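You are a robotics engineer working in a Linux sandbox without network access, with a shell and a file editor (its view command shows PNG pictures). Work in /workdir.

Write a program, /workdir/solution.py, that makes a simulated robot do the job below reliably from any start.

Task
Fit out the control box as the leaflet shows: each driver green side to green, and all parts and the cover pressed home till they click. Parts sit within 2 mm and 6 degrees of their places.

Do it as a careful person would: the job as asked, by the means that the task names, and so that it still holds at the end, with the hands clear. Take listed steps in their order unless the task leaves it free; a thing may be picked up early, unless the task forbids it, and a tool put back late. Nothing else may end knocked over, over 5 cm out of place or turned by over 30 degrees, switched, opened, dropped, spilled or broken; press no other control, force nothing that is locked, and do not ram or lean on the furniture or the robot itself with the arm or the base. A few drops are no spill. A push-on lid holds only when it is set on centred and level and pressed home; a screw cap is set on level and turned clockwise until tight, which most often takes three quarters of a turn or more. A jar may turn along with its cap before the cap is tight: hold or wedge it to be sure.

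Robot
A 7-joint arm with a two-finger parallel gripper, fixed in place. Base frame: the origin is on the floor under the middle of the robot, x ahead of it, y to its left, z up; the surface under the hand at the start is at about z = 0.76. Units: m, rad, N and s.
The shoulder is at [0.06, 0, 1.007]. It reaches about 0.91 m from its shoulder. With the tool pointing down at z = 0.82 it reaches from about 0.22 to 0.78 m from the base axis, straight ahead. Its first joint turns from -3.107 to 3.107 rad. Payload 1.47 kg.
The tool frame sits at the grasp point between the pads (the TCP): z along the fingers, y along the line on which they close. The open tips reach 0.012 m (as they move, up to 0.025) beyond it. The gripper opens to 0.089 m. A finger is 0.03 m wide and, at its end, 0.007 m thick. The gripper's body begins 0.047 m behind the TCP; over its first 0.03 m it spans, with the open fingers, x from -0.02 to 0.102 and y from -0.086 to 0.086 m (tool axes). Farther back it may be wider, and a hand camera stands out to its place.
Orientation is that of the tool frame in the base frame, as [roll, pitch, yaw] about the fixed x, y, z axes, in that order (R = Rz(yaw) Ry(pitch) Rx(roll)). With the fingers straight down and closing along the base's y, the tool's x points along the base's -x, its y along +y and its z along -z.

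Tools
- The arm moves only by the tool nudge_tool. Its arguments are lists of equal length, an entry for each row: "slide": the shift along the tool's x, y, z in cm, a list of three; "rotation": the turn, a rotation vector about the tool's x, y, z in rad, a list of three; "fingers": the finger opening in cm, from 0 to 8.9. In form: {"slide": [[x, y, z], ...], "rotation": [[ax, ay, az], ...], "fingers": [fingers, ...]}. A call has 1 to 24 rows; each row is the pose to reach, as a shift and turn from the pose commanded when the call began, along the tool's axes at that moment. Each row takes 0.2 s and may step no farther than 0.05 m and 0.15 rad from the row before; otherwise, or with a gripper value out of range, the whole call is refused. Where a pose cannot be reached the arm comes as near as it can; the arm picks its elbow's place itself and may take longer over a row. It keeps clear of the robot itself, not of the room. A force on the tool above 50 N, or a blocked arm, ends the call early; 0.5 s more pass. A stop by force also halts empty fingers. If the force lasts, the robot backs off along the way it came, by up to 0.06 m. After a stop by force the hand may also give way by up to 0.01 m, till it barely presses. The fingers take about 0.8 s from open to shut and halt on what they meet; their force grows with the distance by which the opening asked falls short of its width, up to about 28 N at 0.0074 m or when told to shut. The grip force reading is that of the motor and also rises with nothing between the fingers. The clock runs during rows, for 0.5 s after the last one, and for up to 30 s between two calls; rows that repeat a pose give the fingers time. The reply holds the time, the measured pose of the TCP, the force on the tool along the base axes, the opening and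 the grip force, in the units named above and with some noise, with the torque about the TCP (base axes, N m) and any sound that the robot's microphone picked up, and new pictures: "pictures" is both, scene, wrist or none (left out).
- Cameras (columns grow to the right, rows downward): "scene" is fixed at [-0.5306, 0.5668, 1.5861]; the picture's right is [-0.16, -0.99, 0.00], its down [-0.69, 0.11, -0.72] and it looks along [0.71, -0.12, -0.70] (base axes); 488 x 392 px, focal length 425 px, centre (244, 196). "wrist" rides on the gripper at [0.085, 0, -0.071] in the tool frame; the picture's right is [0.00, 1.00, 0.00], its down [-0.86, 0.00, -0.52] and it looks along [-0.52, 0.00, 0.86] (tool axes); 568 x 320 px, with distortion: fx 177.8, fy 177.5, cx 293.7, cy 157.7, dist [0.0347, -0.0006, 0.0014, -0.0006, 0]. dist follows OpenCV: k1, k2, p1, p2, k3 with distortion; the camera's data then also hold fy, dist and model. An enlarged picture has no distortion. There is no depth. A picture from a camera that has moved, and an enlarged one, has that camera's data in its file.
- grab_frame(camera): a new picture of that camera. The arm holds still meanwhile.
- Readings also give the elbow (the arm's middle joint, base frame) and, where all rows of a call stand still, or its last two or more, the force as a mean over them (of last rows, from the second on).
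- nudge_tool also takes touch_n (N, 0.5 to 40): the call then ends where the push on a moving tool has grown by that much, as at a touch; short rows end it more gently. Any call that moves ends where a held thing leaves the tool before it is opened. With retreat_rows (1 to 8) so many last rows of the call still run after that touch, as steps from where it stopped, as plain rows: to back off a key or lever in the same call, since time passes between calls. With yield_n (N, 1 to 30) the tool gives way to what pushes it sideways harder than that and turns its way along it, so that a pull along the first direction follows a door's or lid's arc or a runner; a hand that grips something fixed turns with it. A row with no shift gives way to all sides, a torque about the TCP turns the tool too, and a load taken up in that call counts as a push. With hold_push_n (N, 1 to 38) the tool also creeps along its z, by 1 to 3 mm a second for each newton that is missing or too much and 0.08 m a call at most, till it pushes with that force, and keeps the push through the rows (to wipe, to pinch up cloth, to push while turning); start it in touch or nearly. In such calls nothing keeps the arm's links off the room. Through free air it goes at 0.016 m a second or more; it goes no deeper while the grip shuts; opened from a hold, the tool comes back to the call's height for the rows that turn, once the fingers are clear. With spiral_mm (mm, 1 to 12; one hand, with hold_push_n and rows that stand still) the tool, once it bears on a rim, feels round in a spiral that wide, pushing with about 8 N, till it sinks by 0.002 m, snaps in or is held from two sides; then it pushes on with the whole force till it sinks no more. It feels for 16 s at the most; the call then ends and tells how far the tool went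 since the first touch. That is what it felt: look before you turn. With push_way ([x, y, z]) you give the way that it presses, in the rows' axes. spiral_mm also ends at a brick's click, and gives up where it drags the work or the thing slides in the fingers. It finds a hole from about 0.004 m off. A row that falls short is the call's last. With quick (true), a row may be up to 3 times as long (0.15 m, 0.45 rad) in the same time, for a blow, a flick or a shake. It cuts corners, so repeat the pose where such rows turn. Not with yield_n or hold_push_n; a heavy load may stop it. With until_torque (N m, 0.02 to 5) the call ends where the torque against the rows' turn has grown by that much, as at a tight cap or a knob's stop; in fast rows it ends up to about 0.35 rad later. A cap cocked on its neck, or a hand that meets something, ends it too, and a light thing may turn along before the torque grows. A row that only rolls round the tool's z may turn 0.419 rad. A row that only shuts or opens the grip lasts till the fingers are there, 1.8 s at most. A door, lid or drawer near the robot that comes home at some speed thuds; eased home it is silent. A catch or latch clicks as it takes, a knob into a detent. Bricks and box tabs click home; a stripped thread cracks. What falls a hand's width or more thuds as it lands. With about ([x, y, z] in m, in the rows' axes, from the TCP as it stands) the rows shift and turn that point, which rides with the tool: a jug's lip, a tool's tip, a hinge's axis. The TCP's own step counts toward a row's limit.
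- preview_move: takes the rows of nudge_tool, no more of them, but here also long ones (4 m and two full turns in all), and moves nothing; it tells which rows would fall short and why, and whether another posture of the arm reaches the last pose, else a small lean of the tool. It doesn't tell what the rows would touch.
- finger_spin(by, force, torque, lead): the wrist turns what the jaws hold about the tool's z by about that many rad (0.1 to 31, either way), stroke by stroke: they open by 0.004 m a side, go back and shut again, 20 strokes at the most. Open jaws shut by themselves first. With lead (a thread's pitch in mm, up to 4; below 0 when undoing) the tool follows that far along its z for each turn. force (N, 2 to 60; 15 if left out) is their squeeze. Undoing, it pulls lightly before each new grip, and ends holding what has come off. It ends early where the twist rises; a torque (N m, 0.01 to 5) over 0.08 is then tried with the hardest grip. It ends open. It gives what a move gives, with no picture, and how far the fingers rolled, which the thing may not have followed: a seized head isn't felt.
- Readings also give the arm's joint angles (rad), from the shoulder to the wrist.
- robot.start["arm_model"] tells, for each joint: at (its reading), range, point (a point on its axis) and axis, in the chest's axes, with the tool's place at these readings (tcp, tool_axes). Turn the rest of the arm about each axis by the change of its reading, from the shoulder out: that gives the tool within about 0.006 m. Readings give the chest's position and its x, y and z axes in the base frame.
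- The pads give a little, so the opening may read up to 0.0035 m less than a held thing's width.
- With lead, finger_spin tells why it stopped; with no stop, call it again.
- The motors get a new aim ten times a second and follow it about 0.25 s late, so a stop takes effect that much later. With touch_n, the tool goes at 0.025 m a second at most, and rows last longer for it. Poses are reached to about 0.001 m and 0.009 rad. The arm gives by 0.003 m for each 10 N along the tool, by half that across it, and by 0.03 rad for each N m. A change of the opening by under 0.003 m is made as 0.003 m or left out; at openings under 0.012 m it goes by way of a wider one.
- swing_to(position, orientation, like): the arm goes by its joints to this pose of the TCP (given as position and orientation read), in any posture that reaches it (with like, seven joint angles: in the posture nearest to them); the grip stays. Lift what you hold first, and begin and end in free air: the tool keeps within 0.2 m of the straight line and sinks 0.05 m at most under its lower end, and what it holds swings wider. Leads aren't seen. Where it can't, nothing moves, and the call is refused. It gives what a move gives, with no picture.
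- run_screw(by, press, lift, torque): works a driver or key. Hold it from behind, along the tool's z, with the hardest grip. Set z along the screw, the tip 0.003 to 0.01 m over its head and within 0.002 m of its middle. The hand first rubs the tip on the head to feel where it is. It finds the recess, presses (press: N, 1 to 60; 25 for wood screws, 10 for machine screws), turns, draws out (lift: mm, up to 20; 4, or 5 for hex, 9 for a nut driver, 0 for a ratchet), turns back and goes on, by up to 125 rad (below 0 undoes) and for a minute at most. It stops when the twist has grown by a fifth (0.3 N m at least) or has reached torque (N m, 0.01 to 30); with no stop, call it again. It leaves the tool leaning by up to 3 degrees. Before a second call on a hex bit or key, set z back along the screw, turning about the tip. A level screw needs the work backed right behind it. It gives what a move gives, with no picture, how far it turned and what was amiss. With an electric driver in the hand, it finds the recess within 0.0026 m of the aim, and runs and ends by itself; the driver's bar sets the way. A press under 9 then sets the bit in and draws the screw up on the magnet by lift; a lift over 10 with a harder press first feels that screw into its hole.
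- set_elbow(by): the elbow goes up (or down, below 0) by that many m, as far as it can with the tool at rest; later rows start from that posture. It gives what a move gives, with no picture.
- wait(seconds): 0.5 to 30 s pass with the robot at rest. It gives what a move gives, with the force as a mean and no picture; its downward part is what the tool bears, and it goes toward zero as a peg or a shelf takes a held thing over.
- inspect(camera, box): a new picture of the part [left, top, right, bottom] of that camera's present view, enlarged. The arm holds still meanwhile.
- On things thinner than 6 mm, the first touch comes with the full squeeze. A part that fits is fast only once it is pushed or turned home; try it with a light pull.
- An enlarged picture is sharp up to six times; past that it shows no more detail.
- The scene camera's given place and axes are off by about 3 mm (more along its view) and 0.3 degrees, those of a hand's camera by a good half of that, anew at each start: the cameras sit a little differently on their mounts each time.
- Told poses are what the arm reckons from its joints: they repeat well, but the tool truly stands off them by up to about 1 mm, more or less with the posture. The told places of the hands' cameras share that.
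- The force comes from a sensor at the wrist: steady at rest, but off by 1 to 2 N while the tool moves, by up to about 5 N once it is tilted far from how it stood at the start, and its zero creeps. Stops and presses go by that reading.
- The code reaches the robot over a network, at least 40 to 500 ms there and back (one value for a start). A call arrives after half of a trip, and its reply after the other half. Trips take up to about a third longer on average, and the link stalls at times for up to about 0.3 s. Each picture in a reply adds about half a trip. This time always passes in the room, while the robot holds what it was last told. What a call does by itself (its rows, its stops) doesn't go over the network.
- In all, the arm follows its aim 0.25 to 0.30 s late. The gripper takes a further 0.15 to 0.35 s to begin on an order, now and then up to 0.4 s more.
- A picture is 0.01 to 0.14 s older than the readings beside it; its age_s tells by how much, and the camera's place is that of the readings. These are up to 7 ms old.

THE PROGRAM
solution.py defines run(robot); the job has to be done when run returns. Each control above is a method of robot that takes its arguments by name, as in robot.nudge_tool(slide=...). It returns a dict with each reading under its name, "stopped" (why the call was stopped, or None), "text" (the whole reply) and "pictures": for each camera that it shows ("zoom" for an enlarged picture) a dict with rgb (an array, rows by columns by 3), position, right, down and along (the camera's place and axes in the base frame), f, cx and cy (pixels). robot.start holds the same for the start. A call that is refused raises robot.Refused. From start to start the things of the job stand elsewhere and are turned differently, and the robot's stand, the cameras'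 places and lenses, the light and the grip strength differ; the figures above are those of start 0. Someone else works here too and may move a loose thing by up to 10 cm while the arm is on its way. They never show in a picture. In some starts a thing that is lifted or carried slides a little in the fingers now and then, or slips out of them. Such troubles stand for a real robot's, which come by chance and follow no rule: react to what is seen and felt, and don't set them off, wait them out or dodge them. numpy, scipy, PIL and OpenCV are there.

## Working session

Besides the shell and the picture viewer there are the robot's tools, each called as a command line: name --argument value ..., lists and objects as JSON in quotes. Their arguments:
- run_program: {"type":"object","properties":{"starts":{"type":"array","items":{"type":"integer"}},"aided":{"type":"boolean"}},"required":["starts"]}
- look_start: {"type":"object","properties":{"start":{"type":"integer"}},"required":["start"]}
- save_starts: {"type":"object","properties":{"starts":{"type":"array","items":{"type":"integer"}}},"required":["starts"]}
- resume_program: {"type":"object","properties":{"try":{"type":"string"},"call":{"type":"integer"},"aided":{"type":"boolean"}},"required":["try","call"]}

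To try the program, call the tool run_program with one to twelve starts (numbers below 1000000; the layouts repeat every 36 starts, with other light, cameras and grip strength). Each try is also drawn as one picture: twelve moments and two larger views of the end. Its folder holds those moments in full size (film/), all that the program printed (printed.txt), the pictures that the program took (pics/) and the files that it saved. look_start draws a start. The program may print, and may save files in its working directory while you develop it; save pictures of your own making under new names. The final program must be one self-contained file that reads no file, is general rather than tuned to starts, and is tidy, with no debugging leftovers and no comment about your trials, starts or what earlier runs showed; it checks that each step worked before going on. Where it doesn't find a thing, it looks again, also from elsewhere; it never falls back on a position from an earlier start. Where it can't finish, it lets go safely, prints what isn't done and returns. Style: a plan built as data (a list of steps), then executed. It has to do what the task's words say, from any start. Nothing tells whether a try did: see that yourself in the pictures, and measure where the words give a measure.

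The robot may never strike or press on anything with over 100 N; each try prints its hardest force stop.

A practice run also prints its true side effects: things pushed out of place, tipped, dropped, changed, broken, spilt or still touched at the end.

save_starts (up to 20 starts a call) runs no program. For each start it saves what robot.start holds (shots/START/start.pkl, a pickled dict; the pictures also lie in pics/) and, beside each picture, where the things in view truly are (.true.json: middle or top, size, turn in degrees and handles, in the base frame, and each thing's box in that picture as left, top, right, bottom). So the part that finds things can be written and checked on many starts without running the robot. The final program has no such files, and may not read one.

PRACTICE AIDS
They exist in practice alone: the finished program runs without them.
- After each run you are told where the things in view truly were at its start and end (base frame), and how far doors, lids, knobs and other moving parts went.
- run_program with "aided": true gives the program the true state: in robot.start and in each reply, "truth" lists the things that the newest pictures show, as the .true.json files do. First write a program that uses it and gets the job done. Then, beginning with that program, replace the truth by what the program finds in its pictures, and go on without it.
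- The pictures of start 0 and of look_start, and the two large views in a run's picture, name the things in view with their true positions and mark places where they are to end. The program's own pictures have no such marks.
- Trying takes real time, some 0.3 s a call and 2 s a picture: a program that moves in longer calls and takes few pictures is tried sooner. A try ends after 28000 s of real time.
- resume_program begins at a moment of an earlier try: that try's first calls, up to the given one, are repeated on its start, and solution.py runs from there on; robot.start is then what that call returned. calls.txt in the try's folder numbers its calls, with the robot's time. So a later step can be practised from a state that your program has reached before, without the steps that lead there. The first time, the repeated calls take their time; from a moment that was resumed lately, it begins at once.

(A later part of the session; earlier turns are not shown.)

```bash
cd /workdir; cat src/g_job.py src/z_main.py src/b_shapes.py
```

```text
# ---------------------------------------------------------------- the job

class Job:
    """The steps that the plan is made of."""

    def __init__(self, robot):
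        self.arm = Arm(robot)
        self.room = Room(self.arm)
        self.hand = Hand(self.arm, self.room)
        self.drawn = False
        self.mishaps = 0

    def look_round(self):
        self.arm.grip(32)
        self.room.overview()
        self.room.survey()
        self.room.measure_box()
        self.hand.choose_stage()
        self.room.stale, self.mishaps = False, 0

    def recover(self):
        """Free the hand after a mishap, and look round again if things may have moved."""
        self.hand.recover()
        self.mishaps += 1
        if self.hand.stage is not None and (self.room.stale or self.mishaps > 3):
            self.look_round()

    def draw_box_near(self):
        """If a socket is too far to be reached from straight above, slide the box a little by its nearest one."""
        arm, room, hand = self.arm, self.room, self.hand
        box = room.poses[BOX]
        farthest = max((carry(box, part.seat[:3, 3]) for part in PARTS), key=lambda seat: gap(seat, arm.shoulder))
        short = gap(farthest, arm.shoulder) - 690
        if short < 8 or self.drawn:
            return
        grasps = []
        for part, sign in product(PARTS[:4], (1, -1)):
            seat = box @ part.seat
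            cheeks = carry(seat, [lattice([-8, 0, 8], [side * 12.55], [-5, -1]) for side in (-1, 1)])
            grasps.append((Grasp(seat @ tool_at(-6 * Z, grip_axes(sign * Y)), 32, 25.1, cheeks), abs(part.seat[0, 3]) / 30))
        hand.take_from_above(hand.choose(grasps)[0], BOX, box)
        pull, self.drawn = shift(min(short, 40) * unit((arm.shoulder - farthest) * [1, 1, 0])), True
        try:
            arm.follow(glide(arm.aim, pull @ arm.aim, pace=3), touch_n=15)
        finally:
            hand.let_go()
        hand.start_afresh()
        room.locate(BOX)
        room.survey()

    # ------------------------------------------------------------ the parts

    def box_view(self, point, size=115):
        """A picture of the box around a point of it, past the fingers and the part that they hold."""
        arm, room, hand = self.arm, self.room, self.hand
        others = [(fingers_shape(hand.grasp.width), arm.pose)] + room.parts()
        if room.carried is not COVER:
            others.append((room.carried, arm.pose @ hand.held))
        return arm.look(carry(room.poses[BOX], point), size, others)

    def see_box(self, views, least=0.22):
        """Measure the box with the hand turned as it will work, so that the camera's errors cancel."""
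        boxes = [fit(BOX, self.room.poses[BOX] @ shift(offset), views, (3, 2, 1.2, 0.8, 0.6), (20, 20, 1, 0.002, 0.002, 0.5))
                 for offset in (0 * X, 3 * X, -3 * X, 3 * Y, -3 * Y)]
        box = max(boxes, key=lambda pose: support(BOX, pose, views, 1))
        if support(BOX, box, views, 1) < least:
            return False
        self.room.poses[BOX] = box
        return True

    def tool_over(self, seat, offset):
        """The tool's pose that has the held thing at an offset from its seat in the box."""
        return self.room.poses[BOX] @ seat @ shift(offset) @ inverse(self.hand.held)

    def line_up(self, part):
        """Bring the held part over its socket; gives its seat, turned as suits the hand."""
        arm, room, hand = self.arm, self.room, self.hand
        seats = [part.seat @ turn(flip * Z) for flip in ((0,) if part.keyed else (0, np.pi))]
        tools = [self.tool_over(seat, 0 * Z) for seat in seats]
        seat = seats[room.best(tools, [hand.seat_cost(tool) for tool in tools])]
        middle = 0.7 * seat[:3, 3]
        for _ in range(2):
            above = self.tool_over(seat, (PIN + 36) * Z)
            back = [shift(-way * above[:3, 0]) @ above for way in (30, 15, 0)]
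            room.travel(back[room.best(back, [0, 1, 2])])
            hand.check_hold()
            hand.see_held(part.shape)
            view = self.box_view(middle)
            if self.see_box([view]):
                break
            room.locate(BOX)
        arm.move(self.tool_over(seat, (PIN + 30) * Z), pace=15)
        arm.move(self.tool_over(seat, (PIN + 12) * Z), pace=10)
        if not self.see_box([view, self.box_view(middle)]):
            raise Trouble("the box is not where it was seen")
        return seat

    def touch_off(self, part, seat):
        """Touch the socket's rim with the pins: that tells how far they are from the camera."""
        arm, hand = self.arm, self.hand
        hand.check_hold()
        hand.see_held(part.shape)
        if abs(hand.held[2, 2]) < 0.85:
            raise Trouble(f"the {part.name} has turned in the fingers")
        arm.move(self.tool_over(seat, [0, 2.7, PIN + 5]), pace=10)
        if not arm.feel(self.tool_over(seat, [0, 2.7, PIN - 4]), 2.5):
            raise Trouble("the pins missed the socket")
        eye, pose = hand.see_held(part.shape), arm.pose @ hand.held
        sight = unit(carry(pose, -PIN * Z) - eye)
        height = part.shape.lowest(inverse(self.room.poses[BOX] @ seat) @ pose) - 0.3
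        hand.held = inverse(arm.pose) @ shift(-sight * height / sight[2]) @ pose
        arm.rise(3)

    def plug_in(self, part):
        """Put the held part's pins in their slots, push and let go; tells whether it clicked."""
        arm, hand = self.arm, self.hand
        seat = self.line_up(part)
        for aside in (0, 0, 1.1, -1.1, 2.2, -2.2):
            self.touch_off(part, seat)
            arm.move(self.tool_over(seat, [aside, 0, PIN + 2]))
            arm.feel(self.tool_over(seat, [aside, 0, PIN - 4]), 4)
            clicked, sunk = arm.press(40, PIN + 2, balk=20)
            if clicked or sunk > 1.3:
                hand.let_go()
                return clicked
            arm.rise(8)
        raise Trouble("the pins won't go in")

    def press_home(self, part):
        """Press on a part that stands in its socket with the shut fingertips; tells whether it is home."""
        arm, room = self.arm, self.room
        seat = room.poses[BOX] @ part.seat
        top = carry(seat, [0, 3 * part.keyed, part.shape.hi[:, 2].max()])
        tools = [tool_at(top, tool_axes(heading(seat[:3, 0]) + flip)) for flip in (0, np.pi)]
        tool = tools[room.best(tools, [-(t[:3, 0] @ arm.pose[:3, 0]) for t in tools])]
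        room.travel(shift(16 * Z) @ tool)
        arm.grip(0)
        clicked = arm.feel(shift(-2.5 * Z) @ tool) and arm.press(46, PIN)[0]
        home = clicked or abs(arm.tip[2] - top[2] + 0.6) < 1.4
        arm.rise(30)
        arm.grip(30)
        return home

    def sits(self, part):
        """Whether a picture shows the part on its socket."""
        arm = self.arm
        seat = self.room.poses[BOX] @ part.seat
        view = arm.look(carry(seat, part.shape.middle), 55, [(fingers_shape(arm.width), arm.pose)] + self.room.parts())
        return share_of_colour(part.shape, seat, view, part.colour) > 0.5

    def fit_part(self, part):
        room, hand = self.room, self.hand
        pose = hand.find(part)
        clicked = False
        if np.linalg.norm(pose[:3, 3] - carry(room.poses[BOX], part.seat[:3, 3])) > 3 or pose[2, 2] < 0.99:
            hand.take_upright(part, pose)
            clicked = self.plug_in(part)
        hand.last_seen = carry(room.poses[BOX] @ part.seat, part.shape.middle)
        if not ((clicked or self.press_home(part)) and self.sits(part)):
            raise Trouble(f"the {part.name} is not home")
        room.fitted.append(part)
        hand.start_afresh()
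        self.mishaps = 0

    # ------------------------------------------------------------ the cover

    def fan_grasps(self, pose):
        """Ways to take the cover by its fan, with the fingertips on its top."""
        seat = self.room.poses[BOX] @ COVER_SEAT
        for quarter, lean in product(range(4), np.arange(-4, 5) * 0.12):
            side = turn(quarter * np.pi / 2 * Z)
            grip = side @ tool_at(44.6 * Z, grip_axes(Y, lean), TIP + 15 * np.sign(lean) * X)
            cheeks = carry(pose @ side, [lattice([-12, 0, 12], [y], [47, 50, 54]) for y in (-20, 20)])
            strain = min(self.arm.strain(shift(50 * Z) @ seat @ turn(flip * Z) @ grip) for flip in (0, np.pi))
            yield Grasp(pose @ grip, 54, 40, cheeks), strain + 15 * abs(lean)

    def line_up_cover(self):
        """Bring the held cover over the box, which shows through it; gives its seat, turned as suits the hand."""
        arm, room, hand = self.arm, self.room, self.hand
        for _ in range(3):
            seats = [COVER_SEAT @ turn(flip * Z) for flip in (0, np.pi)]
            seat = seats[room.best([self.tool_over(s, 50 * Z) for s in seats], [0, 0])]
            room.travel(self.tool_over(seat, 50 * Z))
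            hand.check_hold()
            hand.see_held(COVER)
            if self.see_box([self.box_view(BOX.middle, 170)], 0.1):
                return seat
            room.locate(BOX)
        raise Trouble("the box is not where it was seen")

    def close_box(self):
        arm, room, hand = self.arm, self.room, self.hand
        pose = room.locate(COVER)
        hand.take_from_above(hand.choose(self.fan_grasps(pose))[0], COVER, pose, 3)
        seat = self.line_up_cover()
        for aside in (0 * X, X, -X, Y, -Y):
            arm.move(self.tool_over(seat, 1.5 * aside + 10 * Z), pace=8)
            hand.check_hold()
            hand.see_held(COVER)
            arm.move(self.tool_over(seat, 1.5 * aside + 8 * Z))
            if not arm.feel(self.tool_over(seat, 1.5 * aside - 6 * Z)):
                raise Trouble("the cover missed the box")
            if arm.press(46, 8)[0]:
                hand.let_go()
                return
        raise Trouble("the cover won't click")

    def withdraw(self):
        self.arm.rise_to(150)


# ---------------------------------------------------------------- the plan

Step = namedtuple("Step", "name action arguments tries")

PLAN = [
    Step("look the bench over", Job.look_round, (), 3),
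    Step("bring the box within reach", Job.draw_box_near, (), 3),
    *[Step(f"fit the {part.name}", Job.fit_part, (part,), 14) for part in PARTS],
    Step("put on the cover", Job.close_box, (), 8),
    Step("take the hand away", Job.withdraw, (), 2),
]


def succeeds(action, robot, tries):
    """Try an action until it goes through; tells whether it did."""
    for _ in range(tries):
        try:
            action()
            return True
        except (Trouble, ValueError, robot.Refused) as trouble:
            print(f"  {trouble}")
    return False


def run(robot):
    job = Job(robot)
    for index, step in enumerate(PLAN):
        print(step.name)
        for _ in range(step.tries):
            if succeeds(lambda: step.action(job, *step.arguments), robot, 1):
                break
            succeeds(job.recover, robot, 4)
        else:
            succeeds(job.withdraw, robot, 2)
            print("Not done:", "; ".join(left.name for left in PLAN[index:-1]))
            return
    print("The control box is fitted out and closed.")
# ---------------------------------------------------------------- the things
# A part's origin is the middle of the face that sits on its socket; its pins point along -z.

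PIN = 5.5


def driver_shape(colour):
    blocks = [(-7.6, 7.6, -10.15, 10.15, 2.5, 4.1, colour), (-5, 5, -3, 9, 4.1, 7.1, colour)]
    blocks += [(-5, 5, y, y + 1, 7.1, 17.1, colour) for y in np.linspace(-3, 8, 5)]
    for side, strip in ((-1, "green"), (1, "black")):
        blocks += [(side * 5.1, side * 7.6, -10.15, 10.15, *z, strip) for z in ((0, 2.5), (4.1, 4.9))]
        blocks += [(side * 6.03, side * 6.67, y - 0.32, y + 0.32, -PIN, 0, "brass")
                   for y in 2.54 * (np.arange(8) - 3.5)]
    return Shape(blocks, 1.4)


def fuse_shape(colour):
    return Shape([(-1.8, 1.8, -9.25, 9.25, 0, 10.5, colour), (-2.5, 2.5, -9.55, 9.55, 10.5, 12.3, colour)]
                 + [(-0.32, 0.32, side * 2.1, side * 7.25, -PIN, 0, "brass") for side in (-1, 1)], 0.8)


def relay_shape():
    return Shape([(-7.6, 7.6, -11.2, 11.2, 0, 24.9, "blue")]
                 + [(x * 4.1, x * 4.9, y * 3.2, y * 8.1, -PIN, 0, "brass") for x in (-1, 1) for y in (-1, 1)], 0.9)


def box_shape():
    blocks = [(-70, 70, -52.5, 52.5, 0, 14, "black"), (-64.8, 64.8, -47.3, 47.3, 14, 18.3, "board")]
    for side in (-1, 1):
        blocks += [(side * 64.8, side * 66.9, -49.4, 49.4, 14, 19, "black"),
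                   (-64.8, 64.8, side * 47.3, side * 49.4, 14, 19, "black")]
    for x in (-45, -15, 15, 45):
        blocks += [(x - 10.05, x, 12.45, 37.55, 18.3, 27, "green"), (x, x + 10.05, 12.45, 37.55, 18.3, 27, "black")]
    for x, half_x, half_y in ((-45, 3.8, 10.65), (-17, 3.8, 10.65), (16, 8.3, 11.4)):
        blocks.append((x - half_x, x + half_x, -21 - half_y, -21 + half_y, 18.3, 27, "white"))
    return Shape(blocks, 2.5)


def tray_shape():
    nests = [(x, 27.5, 10, 12.6) for x in (-68, -22.7, 22.7, 68)]
    nests += [(-54, -27.5, 8.3, 11.4), (0, -27.5, 3.8, 10.7), (54, -27.5, 3.8, 10.7)]
    return Shape([(-87.5, 87.5, -49.5, 49.5, 0, 5, "pink")]
                 + [(x - a, x + a, y - b, y + b, 5, 12, "pink") for x, y, a, b in nests], 3)


BOX, TRAY = box_shape(), tray_shape()
COVER = Shape([(-70, 70, -52.5, 52.5, 0, 43, "smoke"), (-19.8, 19.8, -19.8, 19.8, 43, 57, "black")], 2.5)
COVER_SEAT = shift(16 * Z)

# bite: how far above the seat the fingers' corner goes in a grip from the side.
Part = namedtuple("Part", "name shape colour seat keyed bite")


def driver(name, shape, colour, x):
    return Part(name, shape, colour, shift([x, 25, 27]), True, 5.0)


MOTOR_DRIVER = driver_shape("purple")
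PARTS = [
    driver("X driver", MOTOR_DRIVER, "purple", -45),
    driver("Y driver", MOTOR_DRIVER, "purple", -15),
    driver("Z driver", MOTOR_DRIVER, "purple", 15),
    driver("extruder driver", driver_shape("orange"), "orange", 45),
    Part("10 A fuse", fuse_shape("red"), "red", shift([-45, -21, 27]), False, 6.0),
    Part("20 A fuse", fuse_shape("yellow"), "yellow", shift([-17, -21, 27]), False, 6.0),
    Part("bed relay", relay_shape(), "blue", shift([16, -21, 27]), False, 10.0),
]
```

```bash
cd /workdir; cat src/c_vision.py
```

```text
# ---------------------------------------------------------------- pictures

# Each colour: middle and half width of its hue (degrees), then ranges of saturation and brightness.
COLOURS = {
    "purple": (274, 22, 0.33, 2, 0.1, 2),
    "red": (357, 11, 0.55, 2, 0.25, 2),
    "yellow": (51, 10, 0.5, 2, 0.5, 2),
    "blue": (219, 16, 0.45, 2, 0.15, 2),
    "green": (120, 34, 0.42, 2, 0.2, 2),
    "board": (150, 24, 0.4, 2, 0.06, 0.5),
    "black": (0, 200, -1, 0.5, -1, 0.36),
    "dark": (0, 200, -1, 2, -1, 0.17),
    "white": (0, 200, -1, 0.27, 0.45, 2),
    "smoke": (24, 30, 0.1, 0.58, 0.2, 0.62),
    "tan": (25, 9, 0.53, 0.9, 0.35, 2),
    "pink": (332, 26, 0.12, 0.5, 0.35, 2),
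}
# Colours close to the bench's: ranges of hue and richness, counted from the wood nearby.
NEAR_WOOD = {"wood": (-9, 8, -0.18, 0.13), "orange": (-13, 9, 0.13, 2), "brass": (8, 38, -0.4, 0.15)}


def within(value, low, high, blur):
    return np.clip(np.minimum(value - low, high - value) / (2 * blur) + 0.5, 0, 1)


def camera_pose(picture):
    pose = shift(1000 * np.array(picture["position"]))
    pose[:3, :3] = Rotation.from_matrix(np.array([picture[k] for k in ("right", "down", "along")]).T).as_matrix()
    return pose


class View:
    """A picture without distortion, with the camera's pose and the things known to be in its way."""

    def __init__(self, picture, told, mount, others=()):
        self.told, self.pose, self.others = told, told @ mount, others
        self.focal, self.centre = picture["f"], np.array([picture["cx"], picture["cy"]]) - 0.5
        self.rgb = cv2.GaussianBlur(picture["rgb"].astype(np.float32) / 255, (0, 0), 0.7)
        self.tones = np.sqrt(self.rgb)
        hue, self.saturation, self.brightness = cv2.split(cv2.cvtColor(self.rgb, cv2.COLOR_RGB2HSV))
        self.hue = hue - 18 * (self.brightness - 0.7)
        self.maps = {}

    @property
    def eye(self):
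        return self.pose[:3, 3]

    def colour(self, name):
        """For each pixel, from 0 to 1, how well it fits a colour."""
        if name not in self.maps:
            self.maps[name] = self.classify(name)
        return self.maps[name]

    def beyond_wood(self, values, usual):
        """How far the values lie above those of the wood around each pixel."""
        tan = self.colour("tan")
        return values - (cv2.blur(values * tan, (151, 151)) + 0.03 * usual) / (cv2.blur(tan, (151, 151)) + 0.03)

    def classify(self, name):
        if name == "ground":
            return np.maximum(self.colour("wood"), self.colour("pink"))
        if name in NEAR_WOOD:
            hue = self.beyond_wood(self.hue, 25)
            richness = self.beyond_wood(self.saturation + 0.3 * self.brightness, 0.88)
            return (within(hue, *NEAR_WOOD[name][:2], 2.5) * within(richness, *NEAR_WOOD[name][2:], 0.04)
                    * (1 - self.colour("dark")))
        middle, half, *ranges = COLOURS[name]
        fits = (within(wrap(self.hue - middle, 360), -half, half, 3) * within(self.saturation, *ranges[:2], 0.06)
                * within(self.brightness, *ranges[2:], 0.05))
        return np.maximum(fits, self.colour("dark")) if name == "black" else fits

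    def evidence(self, name):
        """For each pixel, how much it speaks for (1) or against (-1) a surface of that colour."""
        if (name,) not in self.maps:
            other = (1 - self.colour("ground")) * (0.45 + 0.7 * self.colour("dark"))
            self.maps[name,] = np.maximum(2 * self.colour(name), other) - 1
        return self.maps[name,]

    def project(self, points):
        seen = (points - self.eye) @ self.pose[:3, :3]
        return seen[..., :2] / np.maximum(seen[..., 2:], 1e-3) * self.focal + self.centre

    def rays(self, pixels):
        slopes = (np.asarray(pixels) - self.centre) / self.focal
        return np.concatenate([slopes, np.ones_like(slopes[..., :1])], -1) @ self.pose[:3, :3].T

    def on_plane(self, pixels, height):
        rays = self.rays(pixels)
        return self.eye + rays * (height - self.eye[2]) / rays[..., 2:]

    def shows(self, points):
        pixels = self.project(points)
        return ((pixels > 2) & (pixels < np.array(self.rgb.shape[1::-1]) - 3)).all(-1)

    def outline(self, shape, pose):
        """A picture that is 1 within a thing's outline, and a little beyond."""
        hull = cv2.convexHull(np.int32(np.clip(self.project(carry(pose, shape.corners)), -9999, 9999)))
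        return cv2.polylines(cv2.fillConvexPoly(np.zeros_like(self.hue), hull, 1.0), [hull], True, 1.0, 4)

    def uncovered(self, name):
        """A colour where it doesn't belong to one of the known things."""
        known = [self.outline(shape, pose) for shape, pose in self.others if name in shape.colours]
        return self.colour(name) * (1 - np.max(known + [np.zeros_like(self.hue)], 0))

    def sample(self, image, points):
        """The image's values where a table of points is seen; 0 outside the picture."""
        pixels = self.project(points).astype(np.float32)
        return cv2.remap(image, pixels[..., 0], pixels[..., 1], cv2.INTER_LINEAR)


# ---------------------------------------------------------------- fitting shapes to pictures

Matches = namedtuple("Matches", "points normals offsets weights")


def depth_of(things, eye, rays):
    """Distance, in ray lengths, to the nearest of some (shape, pose) pairs."""
    hits = [shape.cast(carry(inverse(pose), eye), rays @ pose[:3, :3])[0] for shape, pose in things]
    return np.min(hits + [np.full(len(rays), np.inf)], 0)


def visible_edges(view, shape, pose):
    """Points on the edges in sight: place, direction, normal, and the colours on both sides."""
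    eye = carry(inverse(pose), view.eye)
    rays = shape.edge_points - eye
    normals = np.cross(shape.edge_ways, unit(rays))
    keep = np.flatnonzero(view.shows(carry(pose, shape.edge_points)) & (np.linalg.norm(normals, axis=1) > 0.3))
    keep = keep[shape.cast(eye, rays[keep])[0] > 0.9997]
    rays, normals, ways = rays[keep], unit(normals[keep]), shape.edge_ways[keep]
    colours, faces, clear = [], [], True
    for side in (-0.25, 0.25):
        _, block, face = shape.cast(eye, rays + side * normals)
        colours.append(np.where(block < 0, -1, shape.colour[block]))
        faces.append(face)
        clear &= depth_of(view.others, view.eye, (rays + 3 * side * normals) @ pose[:3, :3].T) > 1
    keep = clear & ((colours[0] != colours[1]) | ((faces[0] != faces[1]) & (colours[0] >= 0)))
    return (carry(pose, eye + rays[keep]), ways[keep] @ pose[:3, :3].T, normals[keep] @ pose[:3, :3].T,
            colours[0][keep], colours[1][keep])


def match_edges(view, shape, pose, reach):
    """How far, across each edge in sight, the best fitting edge of the picture lies."""
    points, ways, normals, before, after = visible_edges(view, shape, pose)
    if not len(points):
        return Matches(points, normals, np.zeros(0), np.zeros(0))
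    pixel = np.linalg.norm(points.mean(0) - view.eye) / view.focal
    step = max(pixel / 2, reach / 14)
    count = max(int(reach / step), 2)
    offsets = np.arange(-count - 5, count + 6) * step
    lines = points[:, None] + offsets[:, None] * normals[:, None]
    tones = sum(view.sample(view.tones, lines + k * pixel * ways[:, None]) for k in (-2, 0, 2)) / 3
    slope = np.linalg.norm(tones[:, 5:-3] - tones[:, 3:-5], axis=2)
    fits = np.array([view.sample(view.colour(name), lines) for name in shape.colours])
    rows = np.arange(len(points))
    one, other = fits[before, rows], fits[after, rows]
    one, other = np.where(before[:, None] < 0, 1 - other, one), np.where(after[:, None] < 0, 1 - one, other)
    agree = (0.3 + np.maximum(one[:, :-10], one[:, 2:-8])) * (0.3 + np.maximum(other[:, 10:], other[:, 8:-2])) / 1.69
    left, middle, right = slope[:, :-2], slope[:, 1:-1], slope[:, 2:]
    quality = ((middle >= left) & (middle >= right)) * middle / (middle + 0.03) * agree
    best = (quality * np.exp(-(offsets[5:-5] / max(reach, 2 * step)) ** 2)).argmax(1)
    left, middle, right = left[rows, best], middle[rows, best], right[rows, best]
    found = offsets[best + 5] + step * np.clip((right - left) / (2 * (2 * middle - left - right) + 1e-6), -1, 1)
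    return Matches(points, normals, found, quality[rows, best] * np.where(before == after, 0.4, 1))


def motion_rows(matches, frame):
    """How each match's offset changes with a small shift and turn along and about a frame's axes."""
    normals = matches.normals @ frame[:3, :3]
    return np.c_[normals, np.cross(carry(inverse(frame), matches.points), normals)]


def robust_step(rows, offsets, weights, scale, slack, drift):
    """The small motion that best explains the offsets, held back by a prior of the given slack."""
    step, prior = np.zeros(rows.shape[1]), 1 / np.asarray(slack, float) ** 2
    for _ in range(5):
        trust = weights / (1 + ((offsets - rows @ step) / scale) ** 2) / (4 * scale) ** 2
        step = np.linalg.solve((rows.T * trust) @ rows + np.diag(prior), (rows.T * trust) @ offsets - prior * drift)
    return step


def moved(pose, step):
    return pose @ shift(step[:3]) @ turn(step[3:])


FREE = (20, 20, 20, 0.5, 0.5, 0.5)
RESTING = (20, 20, 0.5, 1e-4, 1e-4, 0.5)
FLAT = (20, 20, 0.01, 1e-4, 1e-4, 0.5)


def fit(shape, pose, views, reaches, slack=FREE, level=False):
    """The pose near the given one at which the shape's edges lie on those of the pictures.

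    The slack says how freely it may shift and turn, in its own axes or else in the room's.
    """
    drift = np.zeros(6)
    for reach in reaches:
        matches = Matches(*map(np.concatenate, zip(*[match_edges(v, shape, pose, reach) for v in views])))
        frame = shift(carry(pose, shape.middle)) if level else pose @ shift(shape.middle)
        step = robust_step(motion_rows(matches, frame), matches.offsets, matches.weights, reach / 3, slack, drift)
        pose, drift = moved(frame, step) @ inverse(frame) @ pose, drift + step
    return pose


def support(shape, pose, views, reach=0.6):
    """How well, from 0 to 1, the pictures bear out the shape's edges."""
    matches = Matches(*map(np.concatenate, zip(*[match_edges(v, shape, pose, reach) for v in views])))
    return (matches.weights * np.exp(-(matches.offsets / (0.7 * reach)) ** 2)).sum() / (len(matches.weights) + 10)


def facing(eye, point):
    """A frame at a point with its z away from the eye."""
    frame = shift(point)
    along = unit(point - eye)
    across = unit(np.cross(along, X if abs(along[0]) < 0.9 else Y))
    frame[:3, :3] = np.array([across, np.cross(along, across), along]).T
    return frame


def square(count, pitch):
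    steps = (np.arange(count) - (count - 1) / 2) * pitch
    return sheet(steps, steps, 0)


def colour_score(shape, pose, view):
    """The evidence for the shape's colours, summed over its outline, per mm squared."""
    pitch = shape.radius / 16
    points = carry(facing(view.eye, carry(pose, shape.middle)), square(34, pitch))
    rays = (points - view.eye).reshape(-1, 3)
    hit, block, _ = shape.cast(carry(inverse(pose), view.eye), rays @ pose[:3, :3])
    seen = np.flatnonzero(np.isfinite(hit) & view.shows(view.eye + rays))
    values = np.array([view.sample(view.evidence(name), points).ravel() for name in shape.colours])
    return values[shape.colour[block[seen]], seen].sum() * pitch ** 2


@lru_cache(None)
def portraits(shape):
    """Small pictures of a shape's colours from all round, and the frames that they were drawn in."""
    k = np.arange(200) + 0.5
    up = 1 - k / 100
    ways = np.c_[np.sqrt(1 - up ** 2) * np.cos(2.4 * k), np.sqrt(1 - up ** 2) * np.sin(2.4 * k), up]
    frames, pictures = [], []
    for eye in shape.middle + 175 * ways:
        frames.append(facing(eye, shape.middle))
        _, block, _ = shape.cast(eye, carry(frames[-1], square(48, shape.radius / 24)).reshape(-1, 3) - eye)
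        colours = np.where(block < 0, -1, shape.colour[block]).reshape(24, 2, 24, 2)
        pictures.append([(colours == c).mean((1, 3)) for c in range(len(shape.colours))])
    return frames, np.array(pictures, np.float32).reshape(len(frames), -1)


def rough_poses(shape, view, near, count):
    """The unlike poses, near a point, in which the shape's colours fit the picture best."""
    frames, pictures = portraits(shape)
    pitch, slide = shape.radius / 12, 8
    maps = [cv2.GaussianBlur(view.evidence(name), (0, 0), 1.2) for name in shape.colours]
    found = []
    for roll in np.arange(36) * np.pi / 18:
        frame = facing(view.eye, near) @ turn(roll * Z)
        patch = np.array([view.sample(m, carry(frame, square(24 + 2 * slide, pitch))) for m in maps])
        windows = sliding_window_view(patch, (24, 24), (1, 2)).transpose(1, 2, 0, 3, 4)
        scores = pictures @ windows.reshape(-1, pictures.shape[1]).T
        for k in np.argsort(-scores.max(1))[:12]:
            offset = (np.array(divmod(scores[k].argmax(), 2 * slide + 1)) - slide) * pitch
            found.append((scores[k].max(), frame @ shift([*offset, 0]) @ inverse(frames[k])))
    poses = []
    for _, pose in sorted(found, key=lambda f: -f[0]):
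        if len(poses) < count and all(np.trace(pose[:3, :3].T @ p[:3, :3]) < 2.85 for p in poses):
            poses.append(pose)
    return poses


def share_of_colour(shape, pose, view, colour):
    """How much of the colour seen around a shape lies within its outline."""
    points = carry(facing(view.eye, carry(pose, shape.middle)), square(50, shape.radius / 16))
    rays = (points - view.eye).reshape(-1, 3)
    seen = view.sample(view.uncovered(colour), points).ravel()
    return seen[np.isfinite(depth_of([(shape, pose)], view.eye, rays))].sum() / (seen.sum() + 10)


def find_pose(shape, views, near, things, expected=None):
    """How well the pictures show a loose part near a point, among known things, and its pose."""
    def along_sight(pose, view, floor):
        way = unit(carry(pose, shape.middle) - view.eye)
        return shift(way * (floor - shape.lowest(pose)) / way[2]) @ pose

    def rated(pose, slack, bonus):
        pose = fit(shape, pose, views, (2.5, 1.8, 1.2, 0.8), slack, level=True)
        corners = carry(pose, shape.corners)
        sunk = np.clip((surface(things, corners) - corners[:, 2]).max() - 1.5, 0, 5)
        return bonus * support(shape, pose, views) - 0.04 * sunk, pose

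    def tried(pose, view):
        floor = surface(things, carry(pose, [shape.middle]))[0]
        rest = along_sight(shape.settled(pose, shape.lowest(pose)), view, floor)
        return [rated(pose, FREE, 1), rated(rest, RESTING, 1.15)]

    results = [] if expected is None else [rated(expected, RESTING, 1.5)]
    lowest = surface(things, near + square(3, 12).reshape(-1, 3)).min()
    for view in views:
        for pose in rough_poses(shape, view, near, 4):
            poses = [along_sight(pose, view, lowest + rise) for rise in (0, 3, 6, 10, 15, 20, 26)]
            results += tried(max(poses, key=lambda p: sum(colour_score(shape, p, v) for v in views)), view)
    dice = np.random.default_rng(0)
    for k in range(24):
        results.sort(key=lambda result: -result[0])
        pose = results[k % 3][1]
        pose = shift(dice.normal(0, (0.8, 0.8, 2))) @ turn_about(carry(pose, shape.middle), dice.normal(0, 0.1, 3)) @ pose
        results += tried(pose, views[k % 2])
    return max(results, key=lambda result: result[0])


def peaks(scores, spacing, count):
    """The indices of the highest points of a map, each some way from the others."""
    scores, found = scores.copy(), []
    for _ in range(count):
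        i, j = np.unravel_index(scores.argmax(), scores.shape)
        found.append((i, j))
        scores[max(i - spacing, 0):i + spacing + 1, max(j - spacing, 0):j + spacing + 1] = -np.inf
    return found


def standing_poses(shape, view, grid, count):
    """The likeliest poses of a big thing on the bench, within a grid of points 4 mm apart."""
    raised = grid + Z * 0.75 * shape.hi[:, 2].max()
    maps = [view.sample(view.evidence(name), raised) for name in shape.colours]
    maps.append(0.5 * view.sample(view.colour("ground") - 0.5, grid))
    margin, eye = int(shape.radius / 4) + 2, 3000 * Z
    maps = [np.pad(m, margin) for m in maps]
    yaws, scores = np.arange(72) * np.pi / 36, []
    for yaw in yaws:
        points = carry(turn(-yaw * Z), square(2 * margin + 1, 4))
        block = shape.cast(eye, points.reshape(-1, 3) - eye)[1].reshape(points.shape[:2])
        colours = np.where(block < 0, len(shape.colours), shape.colour[block])
        colours[np.linalg.norm(points, axis=2) > 4 * margin] = -1
        scores.append(sum(cv2.matchTemplate(m, np.float32(colours == k), cv2.TM_CCORR) for k, m in enumerate(maps)))
    scores, grid_yaw = np.array(scores), heading(grid[1, 0] - grid[0, 0])
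    return [shift(grid[i, j]) @ turn(Z * (grid_yaw + yaws[scores[:, i, j].argmax()]))
            for i, j in peaks(scores.max(0), 15, count)]


def spots(view, colour, grid):
    """Part-sized patches of a colour within a grid of points 2 mm apart, as (score, place) pairs."""
    seen = view.sample(view.uncovered(colour), grid)
    _, patch, sizes, _ = cv2.connectedComponentsWithStats(cv2.dilate(np.uint8(seen > 0.5), np.ones((2, 2))))
    seen[(patch > 0) & (sizes[patch, 2:4].max(2) > 22)] *= 0.2
    radii = 2 * np.linalg.norm(square(29, 1), axis=2)
    ring = within(radii, 19, 27, 1)
    scores = (cv2.filter2D(seen, -1, 4 * within(radii, -9, 13, 4))
              * (0.15 + cv2.filter2D(view.sample(view.colour("ground"), grid), -1, ring / ring.sum()) ** 2))
    return [(scores[p], grid[p]) for p in peaks(scores, 9, 6) if scores[p] > 8]


def front_edge(view):
    """A frame on the bench's front edge, x pointing into the bench, and the edge's contrast."""
    chroma = view.saturation * within(view.hue, 10, 40, 3)
    lines = sheet(np.arange(250, 760, 4), np.arange(-450, 451, 10), BENCH)
    found = []
    for angle in np.radians(np.arange(-80, 81)):
        points = carry(turn(angle * Z), lines)
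        values, seen = view.sample(chroma, points), view.shows(points)
        step = ((values[3:] - values[:-3]) * (seen[3:] & seen[:-3])).mean(1)
        found.append((step.max(), angle, 256 + 4 * step.argmax()))
    contrast, angle, distance = max(found)
    return turn(angle * Z) @ shift([distance, 0, BENCH]), contrast


def calibrate(shape, pose, views):
    """The error of the camera's mount, found together with the pose of a thing on the bench."""
    mount, drift = np.eye(4), np.zeros(12)
    slack = FLAT + (2, 2, 3, 0.004, 0.004, 0.004)
    for reach in (5, 4, 3, 2, 1.5, 1, 0.8, 0.6):
        rows, offsets, weights = [], [], []
        for view in views:
            view.pose = view.told @ mount
            matches = match_edges(view, shape, pose, reach)
            rows.append(np.c_[motion_rows(matches, pose), -motion_rows(matches, view.pose)])
            offsets.append(matches.offsets)
            weights.append(matches.weights / 4)
        step = robust_step(*map(np.concatenate, (rows, offsets, weights)), reach / 3, slack, drift)
        pose, mount, drift = moved(pose, step[:6]), moved(mount, step[6:]), drift + step
    return pose, mount
```

```bash
cd /workdir; cat dev/dbg.py dev/full.py dev/lib.py dev/mk.sh dev/brief.sh; python3 /tmp/a.py
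```

```text
import pickle,time,functools,os,glob as _glob
np.set_printoptions(precision=2,suppress=True,linewidth=200)
LOG=open('log.txt','w'); PICS=[]; T0=time.time(); TRUTH={}; DATA=[]; CLOCK=[0]; COUNT=[None]; CUR=[None]
def log(*a): __builtins__['print'](*a,file=LOG) if isinstance(__builtins__,dict) else __builtins__.print(*a,file=LOG); LOG.flush()
def print(*a): log('>>',*a,'[t=%.0f call %s]'%(CLOCK[0],COUNT[0] and COUNT[0].n))
_vi=View.__init__
def _init(self,picture,*k): _vi(self,picture,*k); self.pic={k:v for k,v in picture.items()}
View.__init__=_init
def _overlay(v,things,around,size,out=200,label=''):
    im=(v.rgb[...,::-1]*255).clip(0,255).astype(np.uint8)
    c=v.project(around); h=size/2*v.focal/np.linalg.norm(around-v.eye); sc=out/2/h
    M=np.array([[sc,0,out/2-sc*c[0]],[0,sc,out/2-sc*c[1]]]); im=cv2.warpAffine(im,M,(out,out),flags=cv2.INTER_CUBIC)
    for sh,p in things:
        for q in v.project(visible_edges(v,sh,p)[0]): cv2.circle(im,tuple(int(x) for x in np.round((M@[*q,1])*4)),2,(255,255,0),-1,cv2.LINE_AA,2)
    cv2.putText(im,'%d %s'%(len(PICS),label),(3,14),0,0.45,(0,0,0),3); cv2.putText(im,'%d %s'%(len(PICS),label),(3,14),0,0.45,(255,255,255),1)
    PICS.append(im)
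def _save():
    for k in range(0,len(PICS),40):
        P=PICS[k:k+40]; P=P+[np.zeros_like(P[0])]*(-len(P)%8)
        cv2.imwrite('ov%d.png'%(k//40),np.concatenate([np.concatenate(P[i:i+8],1) for i in range(0,len(P),8)]))
    np.save('ov.npy',np.array(PICS))
def _desc(p): return '%s tilt %.0f head %.0f'%(p[:3,3].round(0),np.degrees(np.arccos(np.clip(p[2,2],-1,1))),np.degrees(heading(p[:3,0] if abs(p[2,2])>.7 else p[:3,2])))
def _wrap(cls,name,after=None):
    f=getattr(cls,name)
    @functools.wraps(f)
    def g(self,*a,**k):
        r=f(self,*a,**k)
        if after: after(self,r,*a,**k)
        else: log('  ',name)
        return r
    setattr(cls,name,g)
_read=Arm.read
def _rd(self,r):
    s=_read(self,r); tx=r.get('text',''); CLOCK[0]=r['clock']
    snd=[l for l in tx.split('\n') if 'heard' in l]
    if (s and 'as much as was asked' not in s) or (snd and 'snap' not in snd[0]): log('     STOP',s and s[:70],snd,'tip',self.tip.round(0),'F',self.force,'w',self.width)
    return s
Arm.read=_rd
NM={'purple':'motor driver','orange':'extruder driver','red':'ten-amp fuse','yellow':'twenty-amp fuse','blue':'bed relay'}
def _true(name,point):
    C=[t for t in TRUTH.get('t',[]) if t['name']==name]
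    return min(C,key=lambda t:np.linalg.norm(np.array(t['centre'])*1000-point)) if C else None
_fp=find_pose
def find_pose(shape,views,near,things,expected=None):
    r=_fp(shape,views,near,things,expected); _keep(dict(kind='pose',shape=shape,views=views,near=near,things=things,expected=expected,truth=TRUTH.get('t',[]),result=r)); return r
def _keep(d):
    with open('data.pkl','ab') as f: _P(f).dump(d)
def _ex(self,r,part,near,expected):
    e=''
    if r[1] is not None:
        mid=carry(r[1],part.shape.middle); t=_true(NM[part.colour],mid)
        if t:
            d=mid-np.array(t['centre'])*1000; dt=np.degrees(np.arccos(np.clip(r[1][2,2],-1,1)))-t['tilt']
            e='err %.1f,%.0f'%(np.linalg.norm(d),dt)+(' WRONG' if (np.linalg.norm(d)>4 or abs(dt)>7) and r[0]>.28 else '')
        _overlay(self.fresh[1],[(part.shape,r[1])],mid,56,label='%.2f'%r[0])
    log('  examine',near.round(0),'%.2f'%r[0],_desc(r[1]) if r[1] is not None else '',e,'pic',len(PICS)-1)
_wrap(Hand,'examine',_ex)
def _ch(s,r,o):
    g,c=r
    if g: log('   grasp %.1f tip'%c,carry(g.tool,TIP).round(0),'z',g.tool[:3,2].round(2),'cam %.1f open %.0f/%.0f cov %.2f strain %.1f'%(heading(g.tool[:3,0]),g.opening,g.width,coverage(g.tool,g.cheeks),s.arm.strain(g.tool)),'risk %.1f %.1f'%(s.finger_risk([g.tool],[g.opening])[0],s.room.body_risk([g.tool])[0]))
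_wrap(Hand,'choose',_ch)
_wrap(Hand,'lift_alone',lambda s,r:log('   weight %.2f'%(s.tare-s.arm.force[2])))
_wrap(Hand,'shove',lambda s,r,part,pose:log('   SHOVE',pose[:3,3].round(0),'->',r[:3,3].round(0),'z',s.arm.pose[:3,2].round(2)))
_fe=Arm.feel
def _feel(self,goal,*a,**k):
    r=_fe(self,goal,*a,**k); d=self.pose[2,3]-goal[2,3]
    if d>7: log('     early touch %.1f'%d,self.force)
    return r
Arm.feel=_feel
_wrap(Hand,'close_on',lambda s,r,*a,**k:log('   gripped w %.1f held'%s.arm.width,s.held[:3,3].round(1)))
_wrap(Hand,'choose_stage',lambda s,r:log('stage',s.stage[:3,3].round(0),'head %.2f'%heading(s.stage[:3,0]),'edge',s.room.edge[:3,3].round(0),'cover',s.room.poses[COVER][:3,3].round(0),'box',s.room.poses[BOX][:3,3].round(0),'mount',s.arm.mount[:3,3].round(1)))
_wrap(Room,'survey'); _wrap(Hand,'put_aside')
def _loc(s,r,shape):
    t=_true('control box' if shape is BOX else 'fan cover',r[:3,3]); v=LAST[-1]
    log('  located',_desc(r),t and (t['centre'],t['yaw']),'sup %.2f'%support(shape,r,LAST[-2:],1.5),'pic',len(PICS)); _overlay(v,[(shape,r)],carry(r,shape.middle),200)
    _keep(dict(kind='locate',shape=shape,views=LAST[-3:],result=r,truth=t))
_wrap(Room,'locate',_loc)
_look=Arm.look; LAST=[]
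def _lk(self,*a,**k):
    v=_look(self,*a,**k); LAST.append(v); del LAST[:-4]; return v
Arm.look=_lk
_sh=Hand.see_held
def _see(self,shape,*a,**k):
    h0=self.held.copy(); r=_sh(self,shape,*a,**k)
    pose=self.arm.pose@self.held; d=inverse(h0)@self.held
    log('   held %.2f d'%support(shape,pose,LAST[-1:]),d[:3,3].round(1),np.degrees(turn_vector(d)).round(1),'pic',len(PICS))
    _overlay(LAST[-1],[(shape,pose)],carry(pose,shape.middle),48 if shape is not COVER else 200)
    return r
Hand.see_held=_see
_sb=Job.see_box
def _seeb(self,views,*a,**k):
    b0=self.room.poses[BOX].copy(); r=_sb(self,views,*a,**k)
    d=inverse(b0)@self.room.poses[BOX]; log('   box',r,'%.2f'%support(BOX,self.room.poses[BOX],views,1),'d',d[:3,3].round(1),np.degrees(turn_vector(d)).round(1))
    if not r: v=views[-1]; _overlay(v,[(BOX,self.room.poses[BOX])],v.on_plane(np.array([284,160.]),785),125)
    return r
Job.see_box=_seeb
_bd=Arm.bear_down; TR=[]
def _b(self,*a): _bd(self,*a); TR.append((self.tip[2],self.force[2],np.hypot(*self.force[:2])))
Arm.bear_down=_b
_pr=Arm.press
def _p(self,*a,**k):
    TR.clear(); z=self.tip[2]; r=None
    try: r=_pr(self,*a,**k); return r
    finally: log('   press',r and (r[0],round(r[1],1)),'z0 %.1f'%z,' '.join('%.1f@%.0f'%(z-t[0],t[1]) for t in TR),'side %.0f'%max([t[2] for t in TR]+[0]))
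Arm.press=_p
_to=Job.touch_off
def _t(self,part,seat):
    h=self.hand.held.copy(); _to(self,part,seat); log('   rim d',(inverse(h)@self.hand.held)[:3,3].round(1))
Job.touch_off=_t
def _si(s,r,part):
    seat=s.room.poses[BOX]@part.seat; t=_true(NM[part.colour],seat[:3,3])
    log('   sits',r,'share %.2f sup %.2f'%(share_of_colour(part.shape,seat,LAST[-1],part.colour),support(part.shape,seat,LAST[-1:],1)),t and (np.array(t['centre'])*1000-carry(seat,part.shape.middle)).round(0),'pic',len(PICS)); _overlay(LAST[-1],[(part.shape,seat)],carry(seat,part.shape.middle),50)
_wrap(Job,'sits',_si)
# ---- checkpoints
_SH={'BOX':BOX,'TRAY':TRAY,'COVER':COVER,**{'P%d'%k:p.shape for k,p in enumerate(PARTS)}}
class Counter:
    def __init__(s,robot,n=0): s._r=robot; s.n=n; s.start=robot.start; s.Refused=robot.Refused; COUNT[0]=s
    def __getattr__(s,name):
        f=getattr(s._r,name)
        def g(**k):
            s.n+=1; r=f(**k)
            if name=='inspect':
                TRUTH['t']=r.get('truth',[])
                for t in TRUTH['t']:
                    if t['name'] not in ('extruder driver','ten-amp fuse','twenty-amp fuse','bed relay','control box','antistatic holder')+('fan cover',)*bool(CUR[0]): continue
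                    c=np.array(t['centre'])*1000; o=TRUTH.get(t['name']); TRUTH[t['name']]=c
                    if o is not None and np.linalg.norm(c-o)>2.5 and t['name']!=NM.get(CUR[0]): log('     MOVED',t['name'],o,'->',c,'call',s.n)
            return r
        return g
class _P(pickle.Pickler):
    def persistent_id(s,o):
        if isinstance(o,Counter): return 'robot'
        if isinstance(o,Shape): return next((k for k,v in _SH.items() if v is o),None) or ('shape',o.blocks)
        if isinstance(o,Part): return ('part',[p.name for p in PARTS].index(o.name))
        if isinstance(o,Grasp): return ('grasp',tuple(o))
        if isinstance(o,View): return ('view',o.pic,(o.told,o.pose,o.others),getattr(o,'clear',np.zeros(0)).astype(np.float16))
class _U(pickle.Unpickler):
    def persistent_load(s,i):
        if i=='robot': return COUNT[0]
        if isinstance(i,str): return _SH[i]
        if i[0]=='shape': return Shape(i[1],50)
        if i[0]=='part': return PARTS[i[1]]
        if i[0]=='grasp': return Grasp(*i[1])
        v=View(i[1],i[2][0],np.eye(4),i[2][2]); v.pose=i[2][1]; v.clear=i[3].astype(np.float32); return v
CKID='%05d'%(hash((time.time(),os.getpid()))%100000)
def checkpoint(job,tag):
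    d={n:{k:v for k,v in vars(o).items() if k not in('arm','room','hand')} for n,o in dict(job=job,arm=job.arm,room=job.room,hand=job.hand).items()}
    os.makedirs('/workdir/ck',exist_ok=True)
    _P(open('/workdir/ck/%s_%d_%s.pkl'%(CKID,job.arm.robot.n,tag),'wb')).dump(d); log('== ck %s_%d'%(CKID,job.arm.robot.n))
def restore(robot,key):
    Counter(robot,int(key.split('_')[1])); d=_U(open(_glob.glob('/workdir/ck/%s_*'%key)[0],'rb')).load()
    job=Job.__new__(Job); job.arm=Arm.__new__(Arm); job.room=Room.__new__(Room); job.hand=Hand.__new__(Hand)
    for n,o in dict(job=job,arm=job.arm,room=job.room,hand=job.hand).items(): vars(o).update(d[n])
    job.room.arm=job.hand.arm=job.arm; job.hand.room=job.room
    return job
def run_steps(robot,steps,job=None):
    job=job or Job(Counter(robot))
    try:
        for k in steps:
            step=PLAN[k]; print(step.name); CUR[0]=step.arguments and step.arguments[0].colour
            for _ in range(step.tries):
                if k>1: checkpoint(job,str(k))
                if succeeds(lambda: step.action(job,*step.arguments),robot,1): break
                succeeds(job.recover,robot,4)
            else: print('GAVE UP'); break
        import resource; print('END cpu %.0f rss %d'%(time.process_time(),resource.getrusage(0).ru_maxrss/1000),[resource.getrlimit(k) for k in (resource.RLIMIT_AS,resource.RLIMIT_CPU,resource.RLIMIT_DATA)])
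    finally: _save()
    return job
import traceback
def succeeds(action,robot,tries):
    for _ in range(tries):
        try: action(); return True
        except (Trouble,robot.Refused) as t: print(f"  {t}")
        except Exception as t: print('  BUG',traceback.format_exc()[-700:])
    return False
_nu=Arm.nudge
def _nudge(self,poses,pressing=False,**o):
    r=None
    try: r=_nu(self,poses,pressing,**o); return r
    finally:
        m=inverse(poses[-1])@self.pose
        if r is not True and not pressing and self.width>0.5*(self.opening==0) and (np.linalg.norm(m[:3,3])>4 or np.linalg.norm(turn_vector(m))>.05): log('     SHORT %.0f %.2f'%(np.linalg.norm(m[:3,3]),np.linalg.norm(turn_vector(m))),'q',self.joints,'twist %.2f'%self.wrist(self.pose)[1],'tip',self.tip.round(0),'call',COUNT[0].n)
Arm.nudge=_nudge
_un=Arm.untangle
def _unt(self):
    q=self.joints.copy(); _un(self)
    if np.abs(q-self.joints).max()>.01: log('     UNTANGLE',q,'->',self.joints)
Arm.untangle=_unt
_tr=Room.travel; _fo=Arm.follow; HI=[0]
def _trav(self,goal):
    if not self.carried: return _tr(self,goal)
    HI[0]=0; t=time.process_time()
    try: _tr(self,goal)
    finally:
        if HI[0]>110: log('     carried up to %.0f cpu %.1f'%(HI[0],time.process_time()-t))
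def _fol(self,poses,**k):
    HI[0]=max([HI[0]]+[carry(p,TIP)[2]-BENCH for p in poses]); return _fo(self,poses,**k)
Room.travel=_trav; Arm.follow=_fol
def run(robot): run_steps(robot,range(len(PLAN)))
import glob,os,sys
os.chdir('/tmp')
_src=''.join(open(f).read() for f in sorted(glob.glob('/workdir/src/*.py')))+open('/workdir/dev/dbg.py').read()
exec(compile(_src,'src','exec'),globals())
import builtins
print=builtins.print
def load(run):
    f=open('/workdir/runs/%s/data.pkl'%run,'rb')
    while f.peek(1):
        d=_U(f).load()
        yield from (d if isinstance(d,list) else [d])
class Stub:
    start=None; Refused=RuntimeError
def offline(key):
    job=restore(Stub(),key); job.arm.route=[]
    def follow(poses,**k):
        a=job.arm; a.route=list(poses); a.aim=a.pose=a.route[-1]; a.tip=carry(a.pose,TIP); a.joints=a.joints.copy(); a.joints[6]=-a.wrist(a.pose)[1]; return False
    job.arm.follow=follow
    return job
#!/bin/bash
# mk.sh [extra files]: concatenates src/*.py and extras -> solution.py
cd /workdir; cat src/*.py "$@" > solution.py; python3 -m py_compile solution.py
#!/bin/bash
# brief.sh run...: only the unusual lines of logs
for r in "$@"; do for d in /workdir/runs/${r}*; do echo "#### $(basename $d)"; python3 - $d/log.txt <<'P'
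import sys,re
L=open(sys.argv[1]).read().split('\n'); out=[]
for l in L:
    s=l.strip()
    if s.startswith('>> fit') or s.startswith('>> put'): out.append(re.sub(r'>> (fit the )?','',s)); continue
    keep=any(k in s for k in('STOP','UNTANGLE','carried up','SHORT','SHOVE','early','MOVED','WRONG','GAVE','END','put_aside','False','stage','None')) or s.startswith('>>  ')
    m=re.match(r'examine \[.*?\] (-?[\d.]+)',s)
    if m and float(m.group(1))<0.36: keep=True
    m=re.search(r'risk ([\d.]+) ([\d.]+)',s)
    if m and (108>float(m.group(1))>4 or float(m.group(2))>2): keep=True
    m=re.match(r'held ([\d.]+) d \[(.*?)\] \[(.*?)\]',s)
    if m and (float(m.group(1))<0.2 or max(abs(float(x)) for x in m.group(2).split())>1.5 or max(abs(float(x)) for x in m.group(3).split())>4): keep=True
    m=re.match(r'sits True share ([\d.]+)',s)
    if m and float(m.group(1))<0.65: keep=True
    if keep and "wire reel" not in s: out.append('    '+s[:170])
n=0
for o in out:
    n=n+1 if o.startswith(' ') else 0
    if n<=9: print(o)
    elif n==10: print('    ...')
P
done; done
[ 599. -392.  844.] 506.0 1.61
[ 679.   64. 1089.] 649.0 -0.01
[518. 273. 844.] 398.0 -2.21
[ 554.   -1. 1123.] 570.0 -0.0
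sink from [ 517. -400.  836.] to [ 454. -400.  777.]
cpu 0.02
[[ 643  643  637  626  614  603  591  580  569  557  546  534  523]
 [ 179  179  153  100   47   -5  -58 -110 -163 -216 -268 -321 -374]
 [  30   61   76   76   76   76   76   76   76   76   76   76   76]
 [   0    0    0    0    0    0    0    0    0    0    0    0    0]
 [ 220  220  214  202  191  181  171  161  151  141  130  120  108]]
sink from [ 503. -392.  845.] to [ 454. -400.  787.]
cpu 0.22
[[ 614  614  610  602  594  586  578  570  562  554  547  539  532  524  503]
 [ 202  202  177  127   77   26  -24  -74 -122 -168 -215 -261 -307 -354 -392]
 [  40   70   85   85   85   85   85   85   85   85   85   85   85   85   85]
 [  75   75   75   75   75   75   75   75   75   75   75   75   75   75   75]
 [ -49  -49  -72 -106 -129 -147 -161 -172 -183 -193 -202 -212 -221 -231 -242]]
```

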